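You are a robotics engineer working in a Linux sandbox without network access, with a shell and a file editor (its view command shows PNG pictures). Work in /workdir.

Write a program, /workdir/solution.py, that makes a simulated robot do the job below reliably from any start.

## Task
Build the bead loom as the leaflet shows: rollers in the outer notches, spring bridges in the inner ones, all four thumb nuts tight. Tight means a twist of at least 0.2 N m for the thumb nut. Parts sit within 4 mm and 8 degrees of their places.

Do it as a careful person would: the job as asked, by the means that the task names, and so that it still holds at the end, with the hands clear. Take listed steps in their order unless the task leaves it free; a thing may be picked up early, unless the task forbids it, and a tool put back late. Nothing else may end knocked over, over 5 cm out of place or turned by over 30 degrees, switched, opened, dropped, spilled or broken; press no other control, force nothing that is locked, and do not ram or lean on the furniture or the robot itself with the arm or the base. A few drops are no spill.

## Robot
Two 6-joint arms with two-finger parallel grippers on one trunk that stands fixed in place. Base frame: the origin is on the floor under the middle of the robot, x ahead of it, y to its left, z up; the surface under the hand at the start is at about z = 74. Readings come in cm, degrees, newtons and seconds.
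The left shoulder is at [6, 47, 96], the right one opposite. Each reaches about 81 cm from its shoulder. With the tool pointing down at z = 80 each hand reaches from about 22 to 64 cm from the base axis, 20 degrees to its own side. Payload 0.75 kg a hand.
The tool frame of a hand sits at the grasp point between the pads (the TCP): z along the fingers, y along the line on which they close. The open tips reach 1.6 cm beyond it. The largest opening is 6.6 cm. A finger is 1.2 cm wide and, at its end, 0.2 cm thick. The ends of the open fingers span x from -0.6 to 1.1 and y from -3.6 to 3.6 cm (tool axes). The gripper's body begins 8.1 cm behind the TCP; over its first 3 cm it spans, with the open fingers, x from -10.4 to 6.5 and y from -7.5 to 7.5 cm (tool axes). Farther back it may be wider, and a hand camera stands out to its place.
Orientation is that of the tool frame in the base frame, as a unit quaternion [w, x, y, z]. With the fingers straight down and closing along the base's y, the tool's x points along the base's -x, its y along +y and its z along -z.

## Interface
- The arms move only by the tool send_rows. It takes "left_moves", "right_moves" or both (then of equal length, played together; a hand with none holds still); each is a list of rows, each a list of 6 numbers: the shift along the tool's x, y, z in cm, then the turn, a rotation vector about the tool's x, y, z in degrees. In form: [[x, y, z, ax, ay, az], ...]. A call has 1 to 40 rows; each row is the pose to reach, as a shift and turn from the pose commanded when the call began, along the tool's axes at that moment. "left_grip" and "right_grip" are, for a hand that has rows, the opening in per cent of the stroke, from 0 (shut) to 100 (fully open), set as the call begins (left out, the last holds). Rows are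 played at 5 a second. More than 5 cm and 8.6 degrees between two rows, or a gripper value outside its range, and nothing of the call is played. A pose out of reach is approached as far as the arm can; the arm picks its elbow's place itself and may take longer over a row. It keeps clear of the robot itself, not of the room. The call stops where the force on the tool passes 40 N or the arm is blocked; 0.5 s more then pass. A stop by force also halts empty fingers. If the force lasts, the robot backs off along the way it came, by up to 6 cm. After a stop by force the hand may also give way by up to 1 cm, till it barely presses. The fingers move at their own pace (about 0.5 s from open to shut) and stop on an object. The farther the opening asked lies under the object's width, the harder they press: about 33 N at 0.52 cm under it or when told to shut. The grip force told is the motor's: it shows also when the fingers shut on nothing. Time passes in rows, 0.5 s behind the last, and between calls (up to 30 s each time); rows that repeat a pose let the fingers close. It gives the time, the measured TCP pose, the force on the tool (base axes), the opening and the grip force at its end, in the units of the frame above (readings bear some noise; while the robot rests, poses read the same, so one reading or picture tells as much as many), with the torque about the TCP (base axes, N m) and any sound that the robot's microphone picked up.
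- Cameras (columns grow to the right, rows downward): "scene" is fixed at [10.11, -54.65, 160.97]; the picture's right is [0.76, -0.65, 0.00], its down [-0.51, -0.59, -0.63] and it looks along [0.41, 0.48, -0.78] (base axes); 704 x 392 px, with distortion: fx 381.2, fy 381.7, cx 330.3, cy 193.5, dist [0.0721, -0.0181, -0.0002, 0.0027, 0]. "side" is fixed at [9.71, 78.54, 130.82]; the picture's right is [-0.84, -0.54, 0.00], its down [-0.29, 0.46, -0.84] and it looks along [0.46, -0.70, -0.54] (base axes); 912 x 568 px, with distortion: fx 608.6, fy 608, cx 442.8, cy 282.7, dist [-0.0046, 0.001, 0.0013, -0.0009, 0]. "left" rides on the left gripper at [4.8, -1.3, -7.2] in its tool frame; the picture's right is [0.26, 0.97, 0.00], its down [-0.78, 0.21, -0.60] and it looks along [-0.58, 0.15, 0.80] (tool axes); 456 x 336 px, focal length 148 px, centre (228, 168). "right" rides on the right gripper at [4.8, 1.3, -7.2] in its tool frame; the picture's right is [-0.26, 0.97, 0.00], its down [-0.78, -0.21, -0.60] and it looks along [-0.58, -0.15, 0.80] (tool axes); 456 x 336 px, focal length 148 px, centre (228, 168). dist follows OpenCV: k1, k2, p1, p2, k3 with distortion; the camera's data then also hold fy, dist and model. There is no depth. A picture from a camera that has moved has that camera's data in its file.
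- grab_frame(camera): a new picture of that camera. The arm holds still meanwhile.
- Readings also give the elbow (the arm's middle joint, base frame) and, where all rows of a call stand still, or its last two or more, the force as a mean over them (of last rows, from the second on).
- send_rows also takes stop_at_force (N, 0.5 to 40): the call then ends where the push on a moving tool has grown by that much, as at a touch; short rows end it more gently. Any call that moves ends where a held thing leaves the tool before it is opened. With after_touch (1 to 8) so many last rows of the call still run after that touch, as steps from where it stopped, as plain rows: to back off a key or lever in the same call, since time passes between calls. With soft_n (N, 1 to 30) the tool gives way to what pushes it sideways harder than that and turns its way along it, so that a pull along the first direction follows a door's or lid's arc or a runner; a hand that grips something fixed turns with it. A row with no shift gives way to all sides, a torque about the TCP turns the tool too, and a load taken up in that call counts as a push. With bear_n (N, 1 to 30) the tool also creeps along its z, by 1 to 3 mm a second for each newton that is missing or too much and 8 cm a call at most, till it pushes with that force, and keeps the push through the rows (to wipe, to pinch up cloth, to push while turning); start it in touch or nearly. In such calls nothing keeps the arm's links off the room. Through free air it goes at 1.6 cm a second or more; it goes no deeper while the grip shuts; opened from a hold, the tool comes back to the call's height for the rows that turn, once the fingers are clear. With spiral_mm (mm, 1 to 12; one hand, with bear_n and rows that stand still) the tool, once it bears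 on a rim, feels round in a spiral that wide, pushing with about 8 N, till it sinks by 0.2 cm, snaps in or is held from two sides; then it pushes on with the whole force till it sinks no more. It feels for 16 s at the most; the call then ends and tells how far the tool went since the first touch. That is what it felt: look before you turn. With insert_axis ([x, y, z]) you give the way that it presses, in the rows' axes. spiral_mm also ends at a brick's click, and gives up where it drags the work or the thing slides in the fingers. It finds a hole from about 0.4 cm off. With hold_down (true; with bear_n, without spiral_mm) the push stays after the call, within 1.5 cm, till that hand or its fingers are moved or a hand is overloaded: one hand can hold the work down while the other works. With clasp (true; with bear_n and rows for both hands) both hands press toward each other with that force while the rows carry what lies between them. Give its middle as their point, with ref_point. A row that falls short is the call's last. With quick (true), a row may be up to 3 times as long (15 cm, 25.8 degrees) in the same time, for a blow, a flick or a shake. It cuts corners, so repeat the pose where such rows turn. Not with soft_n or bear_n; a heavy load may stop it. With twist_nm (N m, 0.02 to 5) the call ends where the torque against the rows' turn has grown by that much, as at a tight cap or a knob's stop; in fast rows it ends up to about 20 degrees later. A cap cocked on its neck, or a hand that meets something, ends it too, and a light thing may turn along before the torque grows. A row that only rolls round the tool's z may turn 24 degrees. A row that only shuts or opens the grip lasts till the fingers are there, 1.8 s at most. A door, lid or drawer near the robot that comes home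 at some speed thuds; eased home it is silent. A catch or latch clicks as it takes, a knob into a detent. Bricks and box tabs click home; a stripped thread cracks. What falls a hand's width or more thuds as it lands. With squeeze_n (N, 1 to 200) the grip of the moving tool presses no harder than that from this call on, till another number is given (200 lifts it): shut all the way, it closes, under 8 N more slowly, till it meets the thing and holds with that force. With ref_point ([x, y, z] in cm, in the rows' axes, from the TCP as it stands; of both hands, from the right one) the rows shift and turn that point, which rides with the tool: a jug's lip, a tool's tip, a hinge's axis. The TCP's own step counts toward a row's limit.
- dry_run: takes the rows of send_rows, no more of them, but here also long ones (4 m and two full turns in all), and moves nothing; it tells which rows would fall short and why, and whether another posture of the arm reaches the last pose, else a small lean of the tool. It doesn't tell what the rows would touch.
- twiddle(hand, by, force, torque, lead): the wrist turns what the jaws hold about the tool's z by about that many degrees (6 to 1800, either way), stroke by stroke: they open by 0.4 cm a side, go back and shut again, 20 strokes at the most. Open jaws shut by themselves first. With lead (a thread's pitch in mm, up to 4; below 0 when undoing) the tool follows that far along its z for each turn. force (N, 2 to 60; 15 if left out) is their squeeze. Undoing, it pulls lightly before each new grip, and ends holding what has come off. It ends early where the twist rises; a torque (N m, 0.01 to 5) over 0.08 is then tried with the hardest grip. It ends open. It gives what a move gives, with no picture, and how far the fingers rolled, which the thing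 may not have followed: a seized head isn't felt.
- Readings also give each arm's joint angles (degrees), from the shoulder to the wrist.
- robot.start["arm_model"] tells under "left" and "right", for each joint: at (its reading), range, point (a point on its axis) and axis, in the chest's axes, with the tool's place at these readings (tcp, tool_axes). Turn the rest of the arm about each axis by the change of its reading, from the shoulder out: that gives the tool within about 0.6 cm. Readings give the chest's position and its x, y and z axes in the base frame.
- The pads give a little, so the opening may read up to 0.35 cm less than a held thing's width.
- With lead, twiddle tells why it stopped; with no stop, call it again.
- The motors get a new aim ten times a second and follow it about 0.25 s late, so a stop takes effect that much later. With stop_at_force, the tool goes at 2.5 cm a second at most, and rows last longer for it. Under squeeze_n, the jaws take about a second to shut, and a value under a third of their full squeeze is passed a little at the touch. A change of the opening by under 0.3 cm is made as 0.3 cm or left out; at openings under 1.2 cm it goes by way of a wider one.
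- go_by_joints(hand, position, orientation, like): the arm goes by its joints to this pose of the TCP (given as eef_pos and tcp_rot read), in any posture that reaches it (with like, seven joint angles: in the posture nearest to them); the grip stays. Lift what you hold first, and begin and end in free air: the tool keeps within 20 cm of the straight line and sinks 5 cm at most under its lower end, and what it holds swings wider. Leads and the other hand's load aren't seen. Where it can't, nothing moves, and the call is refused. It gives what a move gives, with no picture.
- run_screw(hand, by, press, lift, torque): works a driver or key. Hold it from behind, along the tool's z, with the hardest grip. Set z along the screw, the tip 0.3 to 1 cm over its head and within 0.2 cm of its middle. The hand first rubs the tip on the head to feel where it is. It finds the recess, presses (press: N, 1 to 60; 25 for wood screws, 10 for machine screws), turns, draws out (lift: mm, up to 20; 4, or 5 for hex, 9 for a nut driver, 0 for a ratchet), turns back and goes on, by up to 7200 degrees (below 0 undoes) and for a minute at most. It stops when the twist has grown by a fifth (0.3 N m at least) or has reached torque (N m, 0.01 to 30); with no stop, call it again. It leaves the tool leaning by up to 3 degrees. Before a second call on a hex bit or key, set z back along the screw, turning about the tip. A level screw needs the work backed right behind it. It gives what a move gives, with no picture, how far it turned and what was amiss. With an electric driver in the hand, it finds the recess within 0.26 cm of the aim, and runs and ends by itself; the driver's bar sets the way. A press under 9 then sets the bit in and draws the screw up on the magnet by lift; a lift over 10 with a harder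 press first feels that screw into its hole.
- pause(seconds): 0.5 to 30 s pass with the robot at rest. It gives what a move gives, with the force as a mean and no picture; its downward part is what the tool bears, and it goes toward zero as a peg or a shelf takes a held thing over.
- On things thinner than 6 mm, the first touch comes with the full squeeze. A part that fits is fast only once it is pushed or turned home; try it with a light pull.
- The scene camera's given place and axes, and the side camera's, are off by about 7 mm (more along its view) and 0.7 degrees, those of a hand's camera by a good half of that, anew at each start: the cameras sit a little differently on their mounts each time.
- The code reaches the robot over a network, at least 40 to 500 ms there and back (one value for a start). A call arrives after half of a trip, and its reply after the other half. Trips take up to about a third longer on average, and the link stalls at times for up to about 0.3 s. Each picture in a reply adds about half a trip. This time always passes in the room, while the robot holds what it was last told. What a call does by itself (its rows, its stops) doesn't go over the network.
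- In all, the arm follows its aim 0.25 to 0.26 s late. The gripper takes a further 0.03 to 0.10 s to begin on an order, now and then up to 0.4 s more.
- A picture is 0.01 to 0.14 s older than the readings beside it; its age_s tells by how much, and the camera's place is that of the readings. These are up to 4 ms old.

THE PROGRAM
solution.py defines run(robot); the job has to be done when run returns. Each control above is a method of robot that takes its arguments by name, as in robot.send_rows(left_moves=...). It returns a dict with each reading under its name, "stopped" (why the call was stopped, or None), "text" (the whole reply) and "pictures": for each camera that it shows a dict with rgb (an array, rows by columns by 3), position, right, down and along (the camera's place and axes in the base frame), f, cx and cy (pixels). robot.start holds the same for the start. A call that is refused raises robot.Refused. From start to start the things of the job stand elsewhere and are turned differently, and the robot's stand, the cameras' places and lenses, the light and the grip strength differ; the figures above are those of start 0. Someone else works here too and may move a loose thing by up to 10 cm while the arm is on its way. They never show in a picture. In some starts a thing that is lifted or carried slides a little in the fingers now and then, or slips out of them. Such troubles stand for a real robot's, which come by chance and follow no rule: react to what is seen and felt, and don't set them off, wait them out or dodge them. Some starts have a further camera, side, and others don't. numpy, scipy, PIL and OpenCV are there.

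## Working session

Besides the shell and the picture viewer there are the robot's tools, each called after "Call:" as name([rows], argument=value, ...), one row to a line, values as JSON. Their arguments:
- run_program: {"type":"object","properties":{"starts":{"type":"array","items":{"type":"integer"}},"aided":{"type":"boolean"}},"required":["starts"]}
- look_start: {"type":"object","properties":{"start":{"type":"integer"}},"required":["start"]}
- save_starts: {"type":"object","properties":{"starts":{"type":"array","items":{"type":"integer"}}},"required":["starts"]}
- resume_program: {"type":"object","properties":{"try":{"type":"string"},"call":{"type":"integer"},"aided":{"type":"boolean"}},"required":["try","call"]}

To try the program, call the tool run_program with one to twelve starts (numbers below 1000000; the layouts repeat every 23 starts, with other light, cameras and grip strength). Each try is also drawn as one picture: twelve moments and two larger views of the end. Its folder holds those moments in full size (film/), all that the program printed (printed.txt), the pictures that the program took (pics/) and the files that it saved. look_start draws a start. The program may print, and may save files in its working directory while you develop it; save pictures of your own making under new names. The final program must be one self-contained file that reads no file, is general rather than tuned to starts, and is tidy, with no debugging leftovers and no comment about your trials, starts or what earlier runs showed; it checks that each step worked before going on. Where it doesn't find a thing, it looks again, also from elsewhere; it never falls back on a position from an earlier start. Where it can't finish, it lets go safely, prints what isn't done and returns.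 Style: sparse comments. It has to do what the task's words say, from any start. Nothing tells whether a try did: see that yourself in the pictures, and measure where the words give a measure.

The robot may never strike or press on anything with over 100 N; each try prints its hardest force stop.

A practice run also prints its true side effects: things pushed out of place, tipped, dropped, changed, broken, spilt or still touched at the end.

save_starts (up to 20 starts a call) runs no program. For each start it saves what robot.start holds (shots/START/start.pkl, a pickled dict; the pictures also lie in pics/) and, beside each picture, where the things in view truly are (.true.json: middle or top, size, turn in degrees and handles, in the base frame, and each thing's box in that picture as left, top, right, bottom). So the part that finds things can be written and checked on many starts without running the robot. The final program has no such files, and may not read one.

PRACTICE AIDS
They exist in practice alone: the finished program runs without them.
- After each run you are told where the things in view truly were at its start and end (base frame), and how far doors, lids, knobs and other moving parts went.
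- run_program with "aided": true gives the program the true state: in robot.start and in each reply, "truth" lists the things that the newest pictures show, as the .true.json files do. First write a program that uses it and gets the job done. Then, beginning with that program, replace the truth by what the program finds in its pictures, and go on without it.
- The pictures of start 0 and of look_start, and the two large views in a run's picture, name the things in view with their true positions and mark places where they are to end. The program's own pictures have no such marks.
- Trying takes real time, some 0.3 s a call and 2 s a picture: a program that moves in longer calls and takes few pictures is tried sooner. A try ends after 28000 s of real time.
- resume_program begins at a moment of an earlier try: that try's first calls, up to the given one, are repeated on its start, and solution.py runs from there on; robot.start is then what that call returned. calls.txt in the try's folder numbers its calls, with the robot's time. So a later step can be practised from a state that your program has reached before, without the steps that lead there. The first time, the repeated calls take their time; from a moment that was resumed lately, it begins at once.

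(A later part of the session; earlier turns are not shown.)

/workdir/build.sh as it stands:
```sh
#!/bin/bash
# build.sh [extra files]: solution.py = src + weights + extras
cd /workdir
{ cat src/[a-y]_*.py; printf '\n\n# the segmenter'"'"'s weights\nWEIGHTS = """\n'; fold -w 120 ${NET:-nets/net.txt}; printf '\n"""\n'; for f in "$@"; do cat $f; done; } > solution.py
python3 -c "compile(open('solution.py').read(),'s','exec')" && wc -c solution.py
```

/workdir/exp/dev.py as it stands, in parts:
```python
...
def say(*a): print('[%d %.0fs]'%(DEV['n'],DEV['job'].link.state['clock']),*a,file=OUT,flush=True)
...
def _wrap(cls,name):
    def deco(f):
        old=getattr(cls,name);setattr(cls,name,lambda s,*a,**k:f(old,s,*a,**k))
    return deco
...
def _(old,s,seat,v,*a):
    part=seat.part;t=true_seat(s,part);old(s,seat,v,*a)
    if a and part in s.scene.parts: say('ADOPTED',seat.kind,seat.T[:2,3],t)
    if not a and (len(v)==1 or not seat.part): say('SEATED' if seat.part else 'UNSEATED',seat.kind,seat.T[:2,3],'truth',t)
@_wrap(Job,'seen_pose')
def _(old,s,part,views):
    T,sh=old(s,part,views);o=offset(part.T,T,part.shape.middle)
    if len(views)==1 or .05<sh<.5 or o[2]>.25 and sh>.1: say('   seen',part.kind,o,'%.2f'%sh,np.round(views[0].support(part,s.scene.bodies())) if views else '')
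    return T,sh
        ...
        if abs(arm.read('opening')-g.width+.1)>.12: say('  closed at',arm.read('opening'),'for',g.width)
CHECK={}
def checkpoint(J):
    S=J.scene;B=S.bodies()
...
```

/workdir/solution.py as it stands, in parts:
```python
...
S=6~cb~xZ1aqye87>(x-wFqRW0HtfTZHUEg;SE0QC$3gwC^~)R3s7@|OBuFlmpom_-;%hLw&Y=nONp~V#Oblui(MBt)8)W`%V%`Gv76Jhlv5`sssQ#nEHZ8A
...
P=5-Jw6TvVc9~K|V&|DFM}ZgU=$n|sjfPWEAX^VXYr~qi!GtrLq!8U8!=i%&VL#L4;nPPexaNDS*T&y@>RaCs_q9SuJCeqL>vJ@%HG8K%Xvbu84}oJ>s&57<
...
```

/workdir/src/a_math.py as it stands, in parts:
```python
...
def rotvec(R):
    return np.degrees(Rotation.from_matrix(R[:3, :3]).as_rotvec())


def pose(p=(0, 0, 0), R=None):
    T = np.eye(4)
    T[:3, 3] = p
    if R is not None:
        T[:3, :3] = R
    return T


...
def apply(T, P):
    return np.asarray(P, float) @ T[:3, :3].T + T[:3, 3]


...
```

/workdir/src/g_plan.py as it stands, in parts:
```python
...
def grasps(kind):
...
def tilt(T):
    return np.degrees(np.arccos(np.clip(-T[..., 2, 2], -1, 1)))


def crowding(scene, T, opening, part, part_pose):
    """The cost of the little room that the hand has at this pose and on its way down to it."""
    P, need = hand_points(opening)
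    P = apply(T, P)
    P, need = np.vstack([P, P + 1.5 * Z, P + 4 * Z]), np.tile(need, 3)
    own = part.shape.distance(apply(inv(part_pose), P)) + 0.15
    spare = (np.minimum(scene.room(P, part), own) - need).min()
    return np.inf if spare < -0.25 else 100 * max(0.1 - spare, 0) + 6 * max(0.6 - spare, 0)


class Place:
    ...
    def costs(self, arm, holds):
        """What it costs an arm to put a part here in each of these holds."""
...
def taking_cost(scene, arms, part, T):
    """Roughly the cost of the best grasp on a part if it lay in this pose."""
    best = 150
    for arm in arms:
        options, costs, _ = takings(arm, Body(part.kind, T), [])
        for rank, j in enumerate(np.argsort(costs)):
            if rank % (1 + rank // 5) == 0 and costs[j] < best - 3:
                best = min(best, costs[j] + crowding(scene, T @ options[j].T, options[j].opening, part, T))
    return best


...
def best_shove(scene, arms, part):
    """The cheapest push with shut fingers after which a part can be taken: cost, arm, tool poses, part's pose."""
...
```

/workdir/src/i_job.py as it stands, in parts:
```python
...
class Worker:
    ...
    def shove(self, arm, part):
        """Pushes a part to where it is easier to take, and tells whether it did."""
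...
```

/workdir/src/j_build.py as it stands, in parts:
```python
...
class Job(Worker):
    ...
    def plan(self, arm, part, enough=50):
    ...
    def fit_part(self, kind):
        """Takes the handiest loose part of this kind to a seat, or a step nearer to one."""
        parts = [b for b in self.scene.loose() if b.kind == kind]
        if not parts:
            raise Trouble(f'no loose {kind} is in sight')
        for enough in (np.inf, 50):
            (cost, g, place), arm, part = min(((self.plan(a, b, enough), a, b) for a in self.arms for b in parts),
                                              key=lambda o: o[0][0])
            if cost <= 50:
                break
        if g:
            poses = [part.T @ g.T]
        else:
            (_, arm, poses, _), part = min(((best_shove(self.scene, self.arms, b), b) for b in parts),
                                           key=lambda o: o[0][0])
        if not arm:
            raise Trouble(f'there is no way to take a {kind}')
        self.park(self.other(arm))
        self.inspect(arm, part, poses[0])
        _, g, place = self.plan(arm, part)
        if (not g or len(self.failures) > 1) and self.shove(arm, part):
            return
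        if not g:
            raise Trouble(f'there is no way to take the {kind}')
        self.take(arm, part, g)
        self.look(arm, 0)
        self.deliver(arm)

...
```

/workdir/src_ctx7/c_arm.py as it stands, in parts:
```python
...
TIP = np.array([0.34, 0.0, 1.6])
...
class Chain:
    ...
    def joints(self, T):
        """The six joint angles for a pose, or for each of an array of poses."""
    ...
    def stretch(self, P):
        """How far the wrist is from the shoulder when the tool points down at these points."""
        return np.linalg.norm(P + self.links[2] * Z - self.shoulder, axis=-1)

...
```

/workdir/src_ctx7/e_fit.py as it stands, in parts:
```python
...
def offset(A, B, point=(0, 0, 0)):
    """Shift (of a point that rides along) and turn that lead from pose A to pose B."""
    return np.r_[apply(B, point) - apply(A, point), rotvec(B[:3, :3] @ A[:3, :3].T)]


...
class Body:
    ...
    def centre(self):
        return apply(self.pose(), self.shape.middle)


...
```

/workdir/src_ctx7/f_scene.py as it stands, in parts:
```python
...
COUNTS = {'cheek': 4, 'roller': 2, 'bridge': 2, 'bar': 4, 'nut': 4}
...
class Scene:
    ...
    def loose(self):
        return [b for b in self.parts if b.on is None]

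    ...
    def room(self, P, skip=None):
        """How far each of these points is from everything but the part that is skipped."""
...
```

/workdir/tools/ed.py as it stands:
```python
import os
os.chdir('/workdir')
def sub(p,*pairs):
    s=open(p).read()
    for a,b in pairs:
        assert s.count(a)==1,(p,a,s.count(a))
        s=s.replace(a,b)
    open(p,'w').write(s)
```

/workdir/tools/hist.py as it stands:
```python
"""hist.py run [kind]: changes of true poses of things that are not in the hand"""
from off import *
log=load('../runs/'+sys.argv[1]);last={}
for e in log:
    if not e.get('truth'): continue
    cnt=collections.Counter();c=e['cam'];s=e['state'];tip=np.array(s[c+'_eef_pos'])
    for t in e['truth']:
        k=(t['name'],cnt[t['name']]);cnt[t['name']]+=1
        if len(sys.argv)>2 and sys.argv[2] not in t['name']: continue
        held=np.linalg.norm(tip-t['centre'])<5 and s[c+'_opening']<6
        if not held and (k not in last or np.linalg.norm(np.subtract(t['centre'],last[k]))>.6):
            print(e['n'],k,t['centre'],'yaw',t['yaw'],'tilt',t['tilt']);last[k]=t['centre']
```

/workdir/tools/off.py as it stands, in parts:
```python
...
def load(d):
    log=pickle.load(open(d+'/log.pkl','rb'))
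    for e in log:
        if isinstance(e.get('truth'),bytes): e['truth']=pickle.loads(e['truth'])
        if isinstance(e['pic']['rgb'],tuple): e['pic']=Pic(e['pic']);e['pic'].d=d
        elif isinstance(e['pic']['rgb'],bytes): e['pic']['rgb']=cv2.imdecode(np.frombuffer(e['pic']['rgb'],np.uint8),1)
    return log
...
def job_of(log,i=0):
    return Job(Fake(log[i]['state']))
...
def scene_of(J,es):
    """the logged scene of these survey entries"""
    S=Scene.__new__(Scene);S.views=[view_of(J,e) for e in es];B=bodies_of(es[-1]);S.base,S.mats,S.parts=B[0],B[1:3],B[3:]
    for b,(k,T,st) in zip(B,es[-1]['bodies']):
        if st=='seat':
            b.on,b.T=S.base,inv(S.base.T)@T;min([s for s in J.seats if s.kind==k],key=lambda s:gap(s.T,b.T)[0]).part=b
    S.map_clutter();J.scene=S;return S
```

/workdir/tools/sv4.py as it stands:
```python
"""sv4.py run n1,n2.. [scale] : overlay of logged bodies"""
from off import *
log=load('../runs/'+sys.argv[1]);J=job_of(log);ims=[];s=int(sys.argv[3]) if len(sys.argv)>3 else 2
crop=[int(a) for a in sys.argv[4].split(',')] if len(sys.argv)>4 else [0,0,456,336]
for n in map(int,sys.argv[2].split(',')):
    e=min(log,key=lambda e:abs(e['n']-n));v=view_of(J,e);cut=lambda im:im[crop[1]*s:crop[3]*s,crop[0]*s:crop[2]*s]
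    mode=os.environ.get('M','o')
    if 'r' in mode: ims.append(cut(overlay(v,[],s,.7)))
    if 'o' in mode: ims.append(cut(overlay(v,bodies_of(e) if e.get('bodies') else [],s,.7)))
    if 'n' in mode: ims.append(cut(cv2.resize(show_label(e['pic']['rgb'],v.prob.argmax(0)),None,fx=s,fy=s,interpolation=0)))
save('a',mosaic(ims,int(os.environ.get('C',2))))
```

```bash
cd /workdir; PYTHONPATH=tools python3 - <<'EOF'
from ed import *
sub('src/j_build.py',("""        if (not g or len(self.failures) > 1) and self.shove(arm, part):
""","""        misses = sum(np.linalg.norm(apply(T, TIP) - part.centre()) < part.shape.radius + 1 for T in self.failures)
        if (not g or misses > 1) and self.shove(arm, part):
"""))
sub('exp/dev.py',("CHECK={}\n","""@_wrap(Worker,'shove')
def _(old,s,arm,part):
    T=part.T;r=old(s,arm,part);say('SHOVE',r,part.kind,offset(T,part.T,part.shape.middle));return r
CHECK={}
"""),
("if not a and (len(v)==1 or not seat.part)","if not a and (len(v)==2 or not seat.part)"),
("if len(views)==1 or .05","if len(views)==2 or .05"))
EOF
cd tools; cat > t_shove.py <<'EOF'
from off import *
log=load('../runs/'+sys.argv[1]);J=job_of(log);k=int(sys.argv[2]);es=[e for e in log if e.get('survey')][20*k:20*k+20];S=scene_of(J,es)
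b=min(S.loose(),key=lambda b:np.linalg.norm(b.centre()[:2]-eval(sys.argv[3])));print(b.kind,b.centre(),rotvec(b.T),{k:len(grasps(k)) for k in COUNTS})
for it in range(2):
    t=time.process_time();print('now',taking_cost(S,J.arms,b,b.T),[J.plan(a,b)[0] for a in J.arms],time.process_time()-t)
    t=time.process_time();c,a,P,T=best_shove(S,J.arms,b);print('cpu',time.process_time()-t,c,a and a.name)
    if a: print(offset(b.T,T,b.shape.middle),tilt(P[0]),a.joints(P[0]),a.joints(P[-1]),'tips',apply(P[0],TIP),apply(P[1],TIP),apply(P[-1],TIP));b.T=T
EOF
python3 t_shove.py 016_start54 3 70,-33; python3 t_shove.py 016_start60 3 77,44; grep -v misfit ../runs/016_start49/dev.txt | grep -n "survey\|TROUBLE\|inspect bridge" | cut -c1-150
```

```text
cheek [ 71.54 -31.64  74.79] [75.31 58.46 59.49] {'cheek': 3384, 'roller': 1350, 'bridge': 2496, 'bar': 3132, 'nut': 4104}
now 150 [inf, inf] 0.4217974510000002
cpu 3.4635141480000007 174.23038685258965 right
[-0.1  -1.17 -0.   -0.   -0.   23.63] 35.00000000008183 [ 23.68 -13.73  35.63 -27.76  40.85 -41.12] [ 22.01 -21.19  51.16 -32.11  33.1  -36.6 ] tips [ 70.88 -26.02  74.39] [ 70.69 -26.79  74.39] [ 68.72 -28.71  74.39]
now 150 [inf, inf] 0.0177004209999998
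cpu 1.9227859789999995 114.7267365267742 right
[ 0.38 -1.11 -0.    0.   -0.   23.63] 20.00000000015743 [ 20.2  -11.46  25.74 -11.48  58.71 -55.66] [ 17.38 -17.63  38.29 -11.38  51.92 -57.33] tips [ 68.62 -28.17  74.39] [ 68.76 -28.95  74.39] [ 67.81 -31.46  74.39]
cheek [77.07 43.59 76.66] [-0.39 -0.22 71.11] {'cheek': 3384, 'roller': 1350, 'bridge': 2496, 'bar': 3132, 'nut': 4104}
now 150 [inf, inf] 0.016483591000000075
cpu 2.9736522690000005 65.51989672406496 left
[  3.58   3.73  -0.    -0.     0.   -54.41] 35.00000000008183 [ -6.54 -15.71  39.61   1.31  31.11 -92.08] [  1.21 -12.08  32.1   -6.53  35.33 -79.27] tips [74.81 39.02 74.45] [75.07 39.78 74.45] [76.39 46.73 74.45]
now 27.902104215781385 [np.float64(89.03202979354099), inf] 0.38830526799999987
cpu 3.4436850660000005 64.10360154914709 left
[  1.76   0.31  -0.     0.     0.   -18.14] 48.0000000000516 [ -7.6  -13.39  41.63  53.75  29.72  17.04] [-5.58 -6.2  26.51 42.97 33.64 30.66] tips [76.11 46.64 74.45] [76.87 46.87 74.45] [78.68 48.38 74.45]
1:[44 80s] survey 16 base [42.24 -9.74 -2.9 ] stretch 63.1 front 20.0 [[42.5, -9.6, 177.0]] [ 0.1 -0.1  0.2 -0.8 -0.1  1.1] [-0.   0.  -0.2 -0.3  1.  
3:[104 218s] survey 16 base [ 32.1   -6.1  -88.85] stretch 53.8 front 20.0 [[32.3, -6.0, 91.0]] [ 0.2  0.   0.1 -0.8 -0.1  1.2] [-0.  -0.2 -0.1 -0.3  
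43:[267 512s] inspect bridge [ 30.46 -39.29  75.9 ] up [-0.13 -0.    0.99] moved [0.16 2.73] fix [ 0.09  0.05 -0.01 -0.02  0.26  0.14]
49:[302 566s] inspect bridge [30.82 27.1  74.61] up [0.01 0.96 0.27] moved [ 0.43 15.6 ] fix [-0.16 -0.02  0.04  0.    0.04 -0.16]
52:[308 579s] TROUBLE the fingers did not close on the bridge
53:[353 663s] survey 16 base [ 32.03  -6.18 -88.78] stretch 53.8 front 20.0 [[32.3, -6.0, 91.0]] [ 0.2  0.3  0.  -1.1 -0.   1.4] [-0.1 -0.1 -0.  -0.2 
55:[355 690s] inspect bridge [30.85 27.16 74.56] up [ 0.01  1.   -0.02] moved [0.04 1.57] fix [ 0.05 -0.03  0.01 -0.08  0.32 -0.03]
56:[355 690s] TROUBLE the bridge does not look as it should
57:[399 778s] survey 16 base [ 31.98  -6.12 -88.79] stretch 53.7 front 20.0 [[32.3, -6.0, 91.0]] [ 0.1  0.3 -0.1 -0.9  0.1  1.2] [ 0.  -0.1  0.3 -0.2 
59:[401 806s] inspect bridge [30.88 27.11 74.55] up [ 0.01  1.   -0.03] moved [0.1  2.78] fix [ 0.01 -0.08 -0.01 -0.17  0.26 -0.21]
60:[401 806s] TROUBLE the bridge does not look as it should
61:[445 896s] survey 16 base [ 32.01  -6.13 -88.84] stretch 53.8 front 20.0 [[32.3, -6.0, 91.0]] [ 0.1  0.1 -0.  -0.8  0.   1. ] [-0.  -0.1  0.1 -0.3 
63:[447 927s] inspect bridge [30.89 27.12 74.57] up [-0.    1.   -0.02] moved [0. 0.] fix [ 0.02  0.03  0.02 -0.23  0.21 -0.25]
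64:[447 927s] TROUBLE the bridge does not look as it should
65:[491 1014s] survey 16 base [ 32.06  -6.03 -88.78] stretch 53.7 front 20.0 [[32.3, -6.0, 91.0]] [ 0.2  0.   0.  -0.9  0.   1.2] [-0.   0.1  0.  -0.2
67:[493 1042s] inspect bridge [30.91 27.28 74.56] up [ 0.02  1.   -0.02] moved [0.07 1.94] fix [ 0.01  0.07  0.1  -0.13  0.34 -0.15]
68:[493 1042s] TROUBLE the bridge does not look as it should
69:[537 1131s] survey 16 base [ 31.98  -6.2  -88.74] stretch 53.8 front 20.0 [[32.3, -6.0, 91.0]] [-0.   0.1 -0.1 -0.9  0.1  1. ] [-0.1 -0.1  0.  -0.2
72:[539 1149s] inspect bridge [30.82 27.08 74.58] up [ 0.01  1.   -0.01] moved [0.04 0.42] fix [ 0.06 -0.17  0.11 -0.12  0.34  0.05]
73:[539 1149s] TROUBLE the bridge does not look as it should
74:[583 1234s] survey 16 base [ 31.92  -5.99 -88.71] stretch 53.6 front 20.0 [[32.3, -6.0, 91.0]] [ 0.2  0.2 -0.1 -1.   0.4  1.3] [ 0.2 -0.  -0.2 -0.2
76:[585 1258s] inspect bridge [30.73 27.31 74.58] up [ 0.01  1.   -0.01] moved [0.05 1.29] fix [-0.06 -0.15  0.08 -0.26  0.22 -0.02]
77:[585 1258s] TROUBLE the bridge does not look as it should
78:[629 1342s] survey 16 base [ 32.04  -6.16 -88.66] stretch 53.8 front 20.0 [[32.3, -6.0, 91.0]] [ 0.1  0.5 -0.1 -0.9 -0.1  1.1] [-0.  -0.1  0.1 -0.2
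80:[631 1362s] inspect bridge [30.88 27.08 74.56] up [ 0.01  1.   -0.02] moved [0.1  0.71] fix [-0.06 -0.13 -0.08 -0.2   0.18 -0.25]
81:[631 1362s] TROUBLE the bridge does not look as it should
```

```bash
cd /workdir; PYTHONPATH=tools python3 - <<'EOF'
from ed import *
sub('src/g_plan.py',('''def crowding(scene, T, opening, part, part_pose):
    """The cost of the little room that the hand has at this pose and on its way down to it."""
''','''def spare_room(scene, T, opening, part, part_pose):
    """The room that the hand has to spare at this pose and on its way down to it."""
'''),
('''    spare = (np.minimum(scene.room(P, part), own) - need).min()
    return np.inf''','''    return (np.minimum(scene.room(P, part), own) - need).min()


def crowding(scene, T, opening, part, part_pose):
    spare = spare_room(scene, T, opening, part, part_pose)
    return np.inf'''),
('''    """Roughly the cost of the best grasp on a part if it lay in this pose."""
    best = 150
''','''    """Roughly how hard it would be to take a part if it lay in this pose."""
    best = 300
'''),
('''                best = min(best, costs[j] + crowding(scene, T @ options[j].T, options[j].opening, part, T))
    return best
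''','''                spare = spare_room(scene, T @ options[j].T, options[j].opening, part, T)
                best = min(best, costs[j] + np.interp(spare, [-5, -0.3, 0.1, 0.6], [200, 70, 3, 0]))
    return best + 3 * max(min(arm.stretch(apply(T, part.shape.middle)) for arm in arms) - 60, 0)
'''))
EOF
cd tools; sed -i 's/range(2)/range(3)/' t_shove.py; python3 t_shove.py 016_start54 3 70,-33; python3 t_shove.py 016_start60 3 77,44; python3 t_shove.py 016_start49 3 31,27;  python3 t_crowd.py 016_start54 3 70,-33
```

```text
cheek [ 71.54 -31.64  74.79] [75.31 58.46 59.49] {'cheek': 3384, 'roller': 1350, 'bridge': 2496, 'bar': 3132, 'nut': 4104}
now 205.68297322768848 [inf, inf] 0.3759918959999995
cpu 2.9644969000000003 179.78200454768572 right
[  1.5   -1.05  -0.     0.     0.   -47.98] 35.00000000008183 [ 22.6  -21.26  51.3  -32.78  33.5  -35.21] [ 20.09  -7.34  22.48 -22.78  45.67 -49.33] tips [ 68.46 -28.28  74.39] [ 69.23 -28.47  74.39] [ 73.85 -28.85  74.39]
now 142.5259025312463 [inf, inf] 0.5596637639999997
cpu 3.975166613 140.9346026117798 right
[  0.31  -0.88  -0.    -0.     0.   -23.99] 35.00000000008183 [ 16.6  -13.58  35.31  -1.92  33.3  -86.89] [ 13.92  -7.25  22.3    0.76  39.96 -91.27] tips [ 73.24 -27.71  74.39] [ 73.62 -28.41  74.39] [ 75.61 -29.9   74.39]
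now 90.13861812494139 [inf, np.float64(139.40724443414018)] 0.9998395749999993
cpu 4.28606611 123.02893868424388 right
[  1.17  -0.1   -0.     0.     0.   -23.63] 35.00000000008183 [ 19.54 -23.29  55.57 -34.59  31.53 -33.19] [ 19.93 -15.91  40.14 -28.79  38.57 -40.04] tips [ 68.42 -31.94  74.39] [ 69.22 -31.88  74.39] [ 71.41 -30.46  74.39]
cheek [77.07 43.59 76.66] [-0.39 -0.22 71.11] {'cheek': 3384, 'roller': 1350, 'bridge': 2496, 'bar': 3132, 'nut': 4104}
now 333.4151756391708 [inf, inf] 0.017653962999999884
cpu 3.672623069 108.20585112389176 left
[  3.58   3.73  -0.    -0.     0.   -54.41] 35.00000000008183 [ -6.54 -15.71  39.61   1.31  31.11 -92.08] [  1.21 -12.08  32.1   -6.53  35.33 -79.27] tips [74.81 39.02 74.45] [75.07 39.78 74.45] [76.39 46.73 74.45]
now 71.81943471362942 [np.float64(89.03202979354099), inf] 0.4642038789999994
cpu 3.1983822360000005 111.96005791948708 left
[  1.76   0.31  -0.     0.     0.   -18.14] 48.0000000000516 [ -7.6  -13.39  41.63  53.75  29.72  17.04] [-5.58 -6.2  26.51 42.97 33.64 30.66] tips [76.11 46.64 74.45] [76.87 46.87 74.45] [78.68 48.38 74.45]
now 81.25006183457904 [np.float64(112.66418514217226), inf] 0.300106542
cpu 2.706954831999999 130.08071805550253 left
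[ 1.78  0.17 -0.    0.   -0.   18.14] 48.0000000000516 [ -0.28 -14.34  43.65   1.09  12.69  88.72] [-1.24 -5.38 24.8   2.48 22.6  86.86] tips [77.85 47.08 74.45] [78.65 47.06 74.45] [80.78 46.08 74.45]
bridge [30.81 27.17 74.61] [ 68.58 -68.24 -69.58] {'cheek': 3384, 'roller': 1350, 'bridge': 2496, 'bar': 3132, 'nut': 4104}
now 9.315369124964654 [np.float64(95.42265112959342), inf] 1.466035524
cpu 1.5201274710000003 15.371709384019614 left
[-0.13  1.8  -0.    0.    0.   10.58] 8.103207011311657e-05 [-45.89 -50.99 103.11   0.    37.88 -26.18] [-41.58 -52.5  106.19   0.    36.31 -21.86] tips [31.89 20.08 74.53] [31.89 20.88 74.53] [32.89 22.98 74.53]
now 9.276460544425426 [np.float64(99.94704079517129), inf] 1.3846196200000005
cpu 1.6645421019999986 15.716356449348584 left
[-0.31  1.94 -0.   -0.   -0.   -4.79] 8.103207011311657e-05 [-42.66 -54.43 110.17   0.    34.27  -1.58] [-40.13 -57.1  115.65   0.    31.45   0.95] tips [31.24 23.73 74.53] [31.09 24.52 74.53] [30.4  26.44 74.53]
now 9.300448837112826 [np.float64(95.38379258495956), inf] 1.3703549969999997
cpu 2.375906444 15.275574384259047 left
[-0.32  1.78 -0.    0.    0.   10.58] 8.103207011311657e-05 [-41.13 -53.88 109.02   0.    34.85 -26.24] [-36.53 -55.37 112.09   0.    33.28 -21.64] tips [32.16 23.96 74.53] [32.07 24.75 74.53] [32.85 26.95 74.53]
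cheek [ 71.54 -31.64  74.79] [75.31 58.46 59.49]
left 0
right 36
-1.9667758239477537 34.58836539433304 23.813481867344617 [ 6.5 -0.  -7. ] [ 67.28 -40.17  80.73] [  9.  -9.  20.  16.  60. -71.]
-2.256595324827754 34.032864538299336 23.813481867344617 [ 6.5 -0.  -7. ] [ 67.28 -40.18  80.19] [  9.  -8.  20.  16.  60. -71.]
-2.664048284172221 34.99454524913146 32.706112351165636 [ 6.5 -3.  -7. ] [ 70.14 -40.87  79.75] [  7. -11.  27.  29.  54. -79.]
-2.9200155967656283 35.07110488495116 32.706112351165636 [ 6.5 -3.  -7. ] [ 70.14 -40.87  79.16] [  7. -10.  26.  29.  53. -80.]
```

View /workdir/view/a.png

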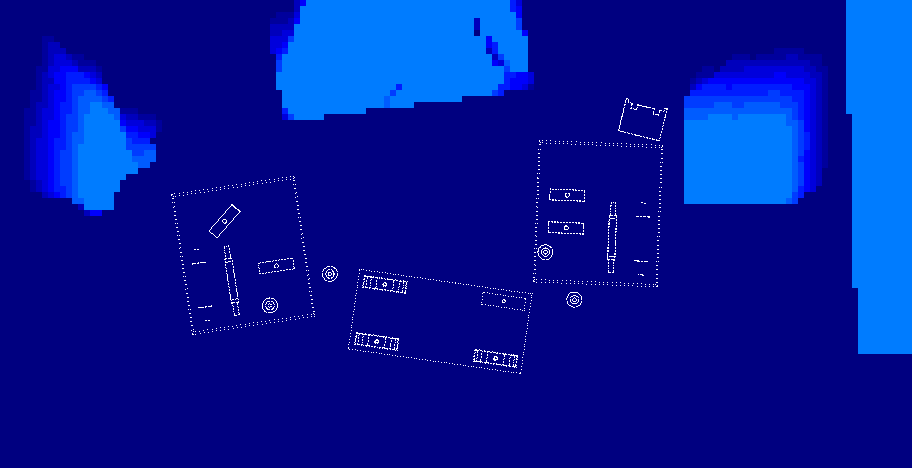

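```bash
cd /workdir; ./build.sh exp/dev.py
```

```text
211759 solution.py
```

Call:
run_program(starts=[77,83,79,76,75], aided=true)

```text
start 77: the program ran to its end; ended at 1583 s after 721 calls; force stops 0; side effects: none; picture: runs/017_start77/film.png
truly, at the start (base frame, cm): loom base middle [47.9, 7.5, 78.4], turned 8.0 degrees; warp roller middle [44.5, 41.0, 75.9], turned -83.0 degrees; spring bridge middle [45.1, 36.1, 76.3], turned -83.0 degrees; loom cheek middle [65.6, 39.9, 76.7], turned -90.0 degrees; clamp bar middle [55.1, 37.0, 75.3], turned -42.0 degrees; loom cheek middle [71.8, 39.1, 76.7], turned -111.0 degrees; clamp bar middle [47.4, 28.6, 75.3], turned -83.0 degrees; warp roller middle [50.5, -32.5, 75.9], turned -94.0 degrees; spring bridge middle [50.8, -27.5, 76.3], turned -94.0 degrees; loom cheek middle [63.7, -20.6, 77.5], turned -94.0 degrees; clamp bar middle [58.1, -20.2, 75.3], turned -94.0 degrees; loom cheek middle [70.4, -33.1, 74.9], turned -105.0 degrees; clamp bar middle [52.6, -19.9, 75.3], turned -94.0 degrees; thumb nut middle [45.8, 19.7, 74.7], turned 93.0 degrees; thumb nut middle [40.8, 29.8, 75.5], turned -101.0 degrees; thumb nut middle [48.6, -16.3, 75.5], turned 26.0 degrees
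truly, at the end (base frame, cm): loom base middle [37.5, 1.2, 78.4], turned 83.0 degrees; warp roller middle [44.5, 41.0, 75.9], turned -83.0 degrees; spring bridge middle [45.1, 36.1, 76.3], turned -83.0 degrees; loom cheek middle [34.0, 11.7, 78.2], turned 83.0 degrees; clamp bar middle [55.1, 37.0, 75.3], turned -42.0 degrees; loom cheek middle [43.6, 10.5, 78.2], turned 83.0 degrees; clamp bar middle [47.4, 28.6, 75.3], turned -83.0 degrees; warp roller middle [50.5, -32.4, 75.9], turned -95.0 degrees; spring bridge middle [50.8, -27.5, 76.3], turned -94.0 degrees; loom cheek middle [31.4, -8.1, 78.2], turned 82.0 degrees; clamp bar middle [58.1, -20.2, 75.3], turned -94.0 degrees; loom cheek middle [75.5, -37.7, 74.9], turned 175.0 degrees; clamp bar middle [52.6, -19.9, 75.3], turned -94.0 degrees; thumb nut middle [45.8, 19.7, 74.7], turned 93.0 degrees; thumb nut middle [40.8, 29.8, 75.5], turned -101.0 degrees; thumb nut middle [48.6, -16.3, 75.5], turned 26.0 degrees
Again: there is no way to take the cheek
Again: there is no way to take a cheek
Again: there is no way to take a cheek
Again: there is no way to take the cheek
Again: there is no way to take a cheek
Again: there is no way to take the cheek
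Again: there is no way to take the cheek
Again: there is no way to take the cheek
Not done: 1 cheek(s) not in place, 2 roller(s) not in place, 2 bridge(s) not in place, 4 bar(s) not in place, 4 nut(s) not in place, 4 nut(s) not tight
seated -ccc------------ cpu 409 ['229352']

start 83: the program ran to its end; ended at 2654 s after 1246 calls; force stops 0; side effects: none; picture: runs/017_start83/film.png
truly, at the start (base frame, cm): loom base middle [45.1, 7.6, 78.4], turned -23.0 degrees; warp roller middle [37.3, 50.3, 75.1], turned -74.0 degrees; spring bridge middle [44.5, 40.0, 76.3], turned -90.0 degrees; loom cheek middle [57.9, 35.3, 77.5], turned 26.0 degrees; clamp bar middle [50.1, 34.7, 75.3], turned 76.0 degrees; loom cheek middle [77.1, 43.7, 76.7], turned -108.0 degrees; clamp bar middle [45.8, 32.3, 75.3], turned -90.0 degrees; warp roller middle [40.4, -29.4, 75.9], turned -94.0 degrees; spring bridge middle [45.7, -22.1, 76.3], turned -93.0 degrees; loom cheek middle [58.4, -18.2, 77.5], turned -5.0 degrees; clamp bar middle [51.0, -9.4, 75.3], turned -86.0 degrees; loom cheek middle [58.2, -28.1, 77.5], turned -13.0 degrees; clamp bar middle [47.3, -14.5, 75.3], turned -93.0 degrees; thumb nut middle [35.0, 23.6, 74.7], turned 176.0 degrees; thumb nut middle [53.3, 48.5, 75.1], turned 110.0 degrees; thumb nut middle [42.2, -18.1, 75.5], turned -8.0 degrees
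truly, at the end (base frame, cm): loom base middle [31.9, 7.1, 78.4], turned -98.0 degrees; warp roller middle [33.6, 18.8, 80.0], turned -98.0 degrees; spring bridge middle [33.0, 15.2, 81.1], turned -97.0 degrees; loom cheek middle [28.6, 17.6, 78.2], turned -98.0 degrees; clamp bar middle [28.6, 17.7, 81.0], turned -97.0 degrees; loom cheek middle [38.1, 16.4, 78.2], turned 82.0 degrees; clamp bar middle [38.1, 16.3, 81.0], turned -97.0 degrees; warp roller middle [30.2, -4.5, 80.0], turned -98.0 degrees; spring bridge middle [30.8, -0.9, 81.1], turned -98.0 degrees; loom cheek middle [35.3, -3.4, 78.2], turned 82.0 degrees; clamp bar middle [35.3, -3.4, 81.0], turned -98.0 degrees; loom cheek middle [25.9, -2.1, 78.2], turned 82.0 degrees; clamp bar middle [25.8, -2.1, 81.0], turned -99.0 degrees; thumb nut middle [28.6, 17.7, 82.3], turned -174.0 degrees; thumb nut middle [38.1, 16.4, 82.3], turned 7.0 degrees; thumb nut middle [25.8, -2.1, 82.3], turned -21.0 degrees
Again: no loose bar is in sight
Again: the fingers did not close on the nut
Again: no loose nut is in sight
Again: the base is not where it was
The loom is built and all four nuts are tight.
seated ccccrrbbbbbbnnnn cpu 273 ['237312']

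start 79: the program ran to its end; ended at 2106 s after 1274 calls; force stops 1, the hardest at 49 N; side effects: none; picture: runs/017_start79/film.png
truly, at the start (base frame, cm): loom base middle [42.8, 5.5, 78.4], turned -93.0 degrees; warp roller middle [45.2, 41.8, 75.9], turned 61.0 degrees; spring bridge middle [39.5, 35.0, 76.3], turned -90.0 degrees; loom cheek middle [53.9, 28.7, 77.5], turned -123.0 degrees; clamp bar middle [46.3, 27.3, 75.3], turned -90.0 degrees; loom cheek middle [59.4, 41.2, 74.9], turned -76.0 degrees; clamp bar middle [37.9, 30.6, 75.3], turned -35.0 degrees; warp roller middle [41.6, -33.5, 75.9], turned -89.0 degrees; spring bridge middle [39.4, -26.4, 76.3], turned -88.0 degrees; loom cheek middle [54.0, -23.9, 77.5], turned -86.0 degrees; clamp bar middle [48.1, -20.6, 75.3], turned -89.0 degrees; loom cheek middle [56.3, -34.3, 77.5], turned 49.0 degrees; clamp bar middle [38.2, -19.0, 75.3], turned -163.0 degrees; thumb nut middle [33.2, 25.2, 75.5], turned -3.0 degrees; thumb nut middle [30.4, 31.8, 74.8], turned -36.0 degrees; thumb nut middle [30.4, -17.8, 74.7], turned 180.0 degrees
truly, at the end (base frame, cm): loom base middle [37.4, 3.7, 78.4], turned -99.0 degrees; warp roller middle [39.1, 15.3, 80.0], turned 81.0 degrees; spring bridge middle [38.8, 11.7, 81.1], turned -99.0 degrees; loom cheek middle [34.2, 14.3, 78.2], turned 81.0 degrees; clamp bar middle [34.2, 14.3, 81.0], turned -97.0 degrees; loom cheek middle [43.7, 12.8, 78.2], turned 81.0 degrees; clamp bar middle [43.7, 12.8, 81.0], turned -98.0 degrees; warp roller middle [35.8, -8.0, 80.0], turned -99.0 degrees; spring bridge middle [36.2, -4.3, 81.1], turned -99.0 degrees; loom cheek middle [40.7, -7.0, 78.2], turned -99.0 degrees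; clamp bar middle [40.7, -6.9, 81.0], turned -98.0 degrees; loom cheek middle [31.2, -5.5, 78.2], turned 81.0 degrees; clamp bar middle [31.1, -5.5, 81.0], turned -99.0 degrees; thumb nut middle [34.2, 14.3, 82.3], turned -34.0 degrees; thumb nut middle [43.7, 12.8, 82.3], turned -130.0 degrees; thumb nut middle [31.1, -5.5, 82.3], turned -168.0 degrees
Again: the cheek has slipped out
Again: the hand was stopped: stopped in row 7 (right hand): the force on the tool passed its limit at 49 N (the readings are from after the stop); the commanded pose is now the measured one
Again: the bar is no longer where it was
The loom is built and all four nuts are tight.
seated ccccrrbbbbbbnnnn cpu 267 ['233292']

start 76: the program ran to its end; ended at 1611 s after 786 calls; force stops 0; side effects: none; picture: runs/017_start76/film.png
truly, at the start (base frame, cm): loom base middle [53.7, -6.9, 78.4], turned 177.0 degrees; warp roller middle [53.9, 23.8, 75.9], turned 141.0 degrees; spring bridge middle [40.4, 15.8, 75.5], turned -179.0 degrees; loom cheek middle [62.0, 12.3, 77.5], turned -90.0 degrees; clamp bar middle [56.3, 12.3, 75.3], turned -90.0 degrees; loom cheek middle [76.1, 23.2, 76.7], turned 112.0 degrees; clamp bar middle [50.8, 12.3, 75.3], turned -90.0 degrees; warp roller middle [46.7, -48.2, 75.9], turned -86.0 degrees; spring bridge middle [54.1, -42.5, 76.3], turned 69.0 degrees; loom cheek middle [63.8, -32.3, 77.5], turned -116.0 degrees; clamp bar middle [56.3, -35.3, 75.3], turned -90.0 degrees; loom cheek middle [68.8, -49.3, 75.3], turned 52.0 degrees; clamp bar middle [50.8, -35.3, 75.3], turned -90.0 degrees; thumb nut middle [56.6, 4.6, 74.7], turned 117.0 degrees; thumb nut middle [45.0, 14.9, 75.5], turned 90.0 degrees; thumb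 nut middle [40.5, -29.0, 74.7], turned -7.0 degrees
truly, at the end (base frame, cm): loom base middle [36.0, -5.4, 78.4], turned 101.0 degrees; warp roller middle [33.7, 6.2, 80.0], turned 101.0 degrees; spring bridge middle [40.4, 15.8, 75.5], turned -179.0 degrees; loom cheek middle [29.3, 3.4, 78.2], turned -79.0 degrees; clamp bar middle [56.3, 12.3, 75.3], turned -90.0 degrees; loom cheek middle [38.7, 5.2, 78.2], turned 101.0 degrees; clamp bar middle [50.8, 12.3, 75.3], turned -90.0 degrees; warp roller middle [38.4, -16.9, 80.0], turned -79.0 degrees; spring bridge middle [52.9, -21.8, 75.5], turned 122.0 degrees; loom cheek middle [33.2, -16.1, 78.2], turned -79.0 degrees; clamp bar middle [56.3, -35.3, 75.3], turned -90.0 degrees; loom cheek middle [42.6, -14.3, 78.2], turned 101.0 degrees; clamp bar middle [50.8, -35.3, 75.3], turned -90.0 degrees; thumb nut middle [56.6, 4.6, 74.7], turned 117.0 degrees; thumb nut middle [45.0, 14.9, 75.5], turned 90.0 degrees; thumb nut middle [40.5, -29.0, 74.7], turned -7.0 degrees
Again: the bridge does not sit down
Again: no loose bridge is in sight
Again: the bridge is no longer where it was
Again: the bridge does not look as it should
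Again: no loose bridge is in sight
Again: no loose bridge is in sight
Again: the bridge does not look as it should
Again: the bridge does not look as it should
Not done: 2 bridge(s) not in place, 4 bar(s) not in place, 4 nut(s) not in place, 4 nut(s) not tight
seated ccccrr---------- cpu 291 ['231120']

start 75: the program ran to its end; ended at 2315 s after 1293 calls; force stops 0; side effects: none; picture: runs/017_start75/film.png
truly, at the start (base frame, cm): loom base middle [47.1, -5.9, 78.4], turned -11.0 degrees; warp roller middle [31.1, 37.6, 75.1], turned 157.0 degrees; spring bridge middle [49.5, 25.0, 76.3], turned -90.0 degrees; loom cheek middle [62.0, 17.3, 77.5], turned -90.0 degrees; clamp bar middle [56.3, 17.3, 75.3], turned -90.0 degrees; loom cheek middle [69.2, 29.2, 74.9], turned 86.0 degrees; clamp bar middle [52.4, 30.1, 75.3], turned -175.0 degrees; warp roller middle [41.9, -45.5, 75.7], turned 79.0 degrees; spring bridge middle [55.7, -41.5, 76.3], turned 175.0 degrees; loom cheek middle [63.8, -31.1, 77.5], turned -91.0 degrees; clamp bar middle [58.1, -31.0, 75.3], turned -91.0 degrees; loom cheek middle [63.6, -41.5, 77.5], turned -91.0 degrees; clamp bar middle [52.6, -30.9, 75.3], turned -91.0 degrees; thumb nut middle [33.0, 9.8, 74.7], turned 170.0 degrees; thumb nut middle [51.7, 20.5, 75.5], turned 158.0 degrees; thumb nut middle [49.6, -24.7, 74.8], turned 41.0 degrees
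truly, at the end (base frame, cm): loom base middle [35.8, -6.7, 78.4], turned -81.0 degrees; warp roller middle [34.1, 5.0, 80.0], turned -81.0 degrees; spring bridge middle [34.7, 1.3, 81.1], turned -81.0 degrees; loom cheek middle [29.5, 2.4, 78.2], turned -81.0 degrees; clamp bar middle [39.0, 3.9, 81.0], turned 98.0 degrees; loom cheek middle [39.0, 3.9, 78.2], turned -81.0 degrees; clamp bar middle [29.5, 2.3, 81.0], turned 99.0 degrees; warp roller middle [37.7, -18.4, 80.0], turned 99.0 degrees; spring bridge middle [37.1, -14.8, 81.1], turned 99.0 degrees; loom cheek middle [32.7, -17.4, 78.2], turned 99.0 degrees; clamp bar middle [42.2, -15.8, 81.0], turned -76.0 degrees; loom cheek middle [42.2, -15.8, 78.2], turned -81.0 degrees; clamp bar middle [32.7, -17.3, 81.0], turned -81.0 degrees; thumb nut middle [39.0, 3.9, 82.3], turned 166.0 degrees; thumb nut middle [29.5, 2.4, 82.3], turned 118.0 degrees; thumb nut middle [42.2, -15.8, 82.3], turned 136.0 degrees
Again: the cheek does not go into its seat
Again: the fingers do not get down
Again: the fingers did not close on the bar
Again: the bar does not sit down
Again: no loose nut is in sight
The loom is built and all four nuts are tight.
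seated ccccrrbbbbbbnnnn cpu 311 ['236036']
```

```bash
cd /workdir; tail -3 nets/n3.log; grep -h "NUT" runs/017_start*/dev.txt | sed 's/, /,/g; s/0\././g' | cut -c1-330; echo; grep -v "misfit\|survey\|checkpoint" runs/017_start77/dev.txt | tail -32 | cut -c1-130
```

```text
22000 5697s loss 0.508 [0.9  0.96 0.95 0.93 0.93 0.83 0.79 0.72 0.8  0.88 0.95]
23000 5939s loss 0.489 [0.9  0.95 0.95 0.93 0.92 0.85 0.78 0.69 0.76 0.87 0.96]
24000 6175s loss 0.506 [0.92 0.96 0.95 0.93 0.94 0.87 0.74 0.7  0.81 0.86 0.96]
[917 1669s] NUT [-1.   -4.8] True [.06,.02,.02,.04,.03,.03,.25,.26,.33,.32,.23,.23,.12] base moved [-.23  1.49 -3.2 ] truth (array([.02,.  ,.03]),19.0,0)
[1129 2037s] NUT [-1.    4.8] True [.0,.04,.03,.06,.06,.03,.15,.21,.28,.29,.29,.33,.36,.42] base moved [-.21  .23  1.76] truth (array([-.02, .01, .03]),-24.0,0)
[1213 2180s] NUT [1.  -4.8] True [.05,.09,.03,.05,.06,.11,.24,.21,.21,.13,.21,.33,.45] base moved [-1.03 -.92 -1.78] truth (array([-.04, 9.56, .63]),41.0,0)
[1292 2309s] NUT [1.   4.8] True [.01,.05,-.01,.04,.01,.03,.21,.32,.3,.26,.21,.13] base moved [ .33 -.23  .63] truth (array([-.01, .1 , .03]),37.0,0)
[941 1613s] NUT [-1.   -4.8] True [.06,.05,.05,.07,.05,-.0,.1,.04,.12,.23,.27,.31,.27,.3,.21,.24,.17,.13,.09,.08,.15,.29,.33,.28,.3,.25,.19,.18,.11,.01] base moved [-.39  .01 -1.97] truth (array([.05,9.55,.63]),3.0,0)
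[1054 1780s] NUT [-1.    4.8] True [.04,.06,.07,-.01,.02,.06,.03,.15,.18,.2,.2,.12,.09,.03,.19,.3,.29,.31,.31,.28,.19,.2,.13,.01,.13,.22,.3,.38,.32,.24] base moved [-.64 -.48 -.53] truth (array([-.06, .04, .03]),2.0,0)
[1186 1966s] NUT [1.  -4.8] True [.05,.05,-.0,-.03,.01,.02,.2,.17,.17,.07,.21,.14,.07,.23,.16,.11,.1,.25,.13,.12,.22,.21,.16,.1,.08] base moved [ .27  .23 -.59] truth (array([-.04,-.05, .03]),-32.0,0)
[1273 2102s] NUT [1.   4.8] True [.03,.04,.01,.04,.02,.0,.17,.21,.33,.32,.36,.29,.27,.26,.24,.18] base moved [ .49  1.14 -3.4 ] truth (array([-.03, .02, .03]),-25.0,0)
[691 1483s] NUT [-1.   -4.8] True [.01,.01,.01,.0,.05,.03,.2,.22,.23,.18,.11,.03,.25,.3,.27,.23,.19,.17,.31,.33,.31,.31,.33,.19] base moved [ .37  .91 -2.37] truth (array([.08,.02,.03]),13.0,0)
[786 1690s] NUT [-1.    4.8] False [] base moved [-.04 -.09 -.  ] truth (array([ .04,-9.63, .  ]),14.0,0)
[983 2129s] NUT [-1.    4.8] True [.01,.01,-.01,.02,-.01,.02,.1,.14,.27,.34,.46] base moved [ .01  .04 -1.35] truth (array([-.07, .11, .03]),15.0,180)
[1052 2273s] NUT [1.  -4.8] False [.03,.05,-.02,.06,.03,-.0] base moved [-.24 -.43 -.48] truth (array([-.05, .08,-.06]),19.0,0)
[1155 2478s] NUT [1.  -4.8] True [.28,.21,.23,.2,.16,.11,.27,.23,.24,.27,.13,.31,.29,.31,.21,.15] base moved [-.07  .01 -.09] truth (array([-.03,-.12, .03]),-14.0,0)
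[1245 2646s] NUT [1.   4.8] True [.07,.02,.03,.02,.03,.02,.35,.33,.29,.26,.23,.22] base moved [-.2  -.28 -.64] truth (array([-.04,-9.56, .03]),-13.0,0)

[293 586s] take left cheek tilt 24 cost 24 w 1.8 q [ -4. -19.  37.  -8.  49. -70.]
[300 596s]   held [ 0.11  0.   -0.22  1.24  1.96  0.14] support [186. 221.] fill 0.95 open 1.76
[320 629s]    seen cheek [-0.05 -0.    0.04  0.68 -0.59  0.42] 0.95 [ 81. 172.]
[320 629s] SEATED cheek [10.  -4.8] truth (array([-0.03, -0.12, -0.05]), 0.0, 0)
[326 648s] inspect cheek [ 71.6  -31.66  74.75] up [-0.  1. -0.] moved [0.02 2.77] fix [-0.29  0.08  0.2   0.04  0.26  0.37]
[332 667s] SHOVE True cheek [  1.49  -1.06   0.16  -0.    -0.   -48.04]
[337 685s] inspect cheek [ 73.94 -33.37  74.66] up [-0.04  1.   -0.01] moved [1.03 6.22] fix [-0.24  0.1   0.    0.34  0.33  0.09]
[337 685s] SHOVE False cheek [0. 0. 0. 0. 0. 0.]
[337 685s] TROUBLE there is no way to take the cheek
[386 808s] inspect cheek [ 74.1  -33.56  74.88] up [-0.01  1.    0.  ] moved [0.09 1.54] fix [-0.38  0.14  0.18 -0.26  0.13  0.24]
[393 831s] SHOVE True cheek [  1.07   0.49   0.05  -0.    -0.   -23.64]
[397 844s] inspect cheek [ 75.68 -32.97  74.77] up [ 0.  1. -0.] moved [ 0.22 14.04] fix [-0.16 -0.08  0.36  0.12 -0.09  0.05]
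[405 875s] SHOVE True cheek [  2.29   0.13   0.14   0.     0.   -47.34]
[409 888s] inspect cheek [ 76.35 -33.29  74.68] up [0. 1. 0.] moved [ 3.89 48.03] fix [-0.17 -0.02 -0.01 -0.2   0.32  0.19]
[415 903s] SHOVE True cheek [  0.51  -1.59   0.24   0.    -0.   -17.77]
[415 903s] TROUBLE there is no way to take a cheek
[466 1024s] inspect cheek [ 76.51 -33.91  74.89] up [ 0.  1. -0.] moved [0.28 0.79] fix [-0.24  0.12  0.26 -0.07 -0.02  0.09]
[475 1046s] SHOVE True cheek [  0.36  -1.63   0.02   0.     0.   -17.78]
[475 1046s] TROUBLE there is no way to take a cheek
[526 1155s] inspect cheek [ 77.08 -36.27  74.74] up [0.02 1.   0.01] moved [0.58 2.02] fix [-0.24  0.06  0.12 -0.03  0.07  0.22]
[526 1155s] SHOVE False cheek [0. 0. 0. 0. 0. 0.]
[526 1155s] TROUBLE there is no way to take the cheek
[571 1234s] TROUBLE there is no way to take a cheek
[618 1364s] inspect cheek [ 76.95 -36.39  74.77] up [0.01 1.   0.01] moved [0.53 1.78] fix [-0.37  0.01  0.11 -0.17  0.18 -0.13]
[618 1364s] SHOVE False cheek [0. 0. 0. 0. 0. 0.]
[618 1364s] TROUBLE there is no way to take the cheek
[668 1468s] inspect cheek [ 76.97 -36.24  74.76] up [0.01 1.   0.01] moved [0.45 1.67] fix [-0.37  0.08  0.13 -0.14  0.06  0.22]
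[668 1468s] SHOVE False cheek [0. 0. 0. 0. 0. 0.]
[668 1468s] TROUBLE there is no way to take the cheek
[718 1572s] inspect cheek [ 76.94 -36.22  74.77] up [0.01 1.   0.01] moved [0.43 1.64] fix [-0.38  0.06  0.1  -0.07  0.07  0.35]
[718 1572s] SHOVE False cheek [0. 0. 0. 0. 0. 0.]
[718 1572s] TROUBLE there is no way to take the cheek
```

```bash
cd /workdir/tools; cat tr.py; sed -n 398,406p ../runs/017_start77/calls.txt | cut -c1-260; python3 hist.py 017_start77 cheek | tail -12; M=o C=3 python3 sv4.py 017_start77 326,337,397,409,466,526 1
```

```text
"""tr.py run a b kind: truth of the held/last part relative to the base and cheeks"""
from off import *
log=load('../runs/'+sys.argv[1])
for e in log:
    if int(sys.argv[2])<=e['n']<=int(sys.argv[3]) and e.get('truth'):
        B=e['bodies'][0][1];tr=e['truth'];b=[t for t in tr if t['name']=='loom base'][0];tip=e['tool'][:3,3];t=min([t for t in tr if KIND[t['name']]==sys.argv[4]],key=lambda t:np.linalg.norm(tip-t['centre']))
        ch=sorted([c for c in tr if c['name']=='loom cheek'],key=lambda c:np.linalg.norm(np.subtract(c['centre'],t['centre'])))[:2];rel=lambda c:B[:3,:3].T@(np.subtract(c['centre'],b['centre']))+[0,0,4.45]
        bel=[apply(inv(B),Body(k,T).centre()) for k,T,s in e['bodies'] if s=='held']
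        print(e['n'],rel(t),'tilt',t['tilt'],'h %.1f'%np.diff(t['foot_top_z'])[0],'yaw',(t['yaw']-b['yaw']+45)%90-45,'cheeks',*[rel(c)[:2] for c in ch],'believed',*bel)
398 851.8 s send_rows
399 858.8 s send_rows
400 859.8 s send_rows
401 861.9 s send_rows
402 870.5 s send_rows
403 872.3 s send_rows
404 873.4 s send_rows
405 875.2 s send_rows
406 883.9 s send_rows
4 ('loom cheek', 0) [65.6, 39.9, 76.7] yaw -90.0 tilt 0
4 ('loom cheek', 1) [71.8, 39.1, 76.7] yaw -111.0 tilt 0
4 ('loom cheek', 2) [63.7, -20.6, 77.5] yaw -94.0 tilt 0
4 ('loom cheek', 3) [70.4, -33.1, 74.9] yaw -105.0 tilt 90
251 ('loom cheek', 0) [34.0, 11.7, 78.2] yaw 83.0 tilt 0
284 ('loom cheek', 2) [31.4, -8.1, 78.2] yaw 82.0 tilt 0
318 ('loom cheek', 1) [43.6, 10.5, 78.2] yaw 83.0 tilt 0
335 ('loom cheek', 3) [73.0, -34.9, 74.9] yaw -147.0 tilt 90
395 ('loom cheek', 3) [74.7, -34.5, 74.9] yaw -156.0 tilt 90
421 ('loom cheek', 3) [75.2, -35.3, 74.9] yaw -162.0 tilt 90
481 ('loom cheek', 3) [75.5, -37.7, 74.9] yaw 175.0 tilt 90
```

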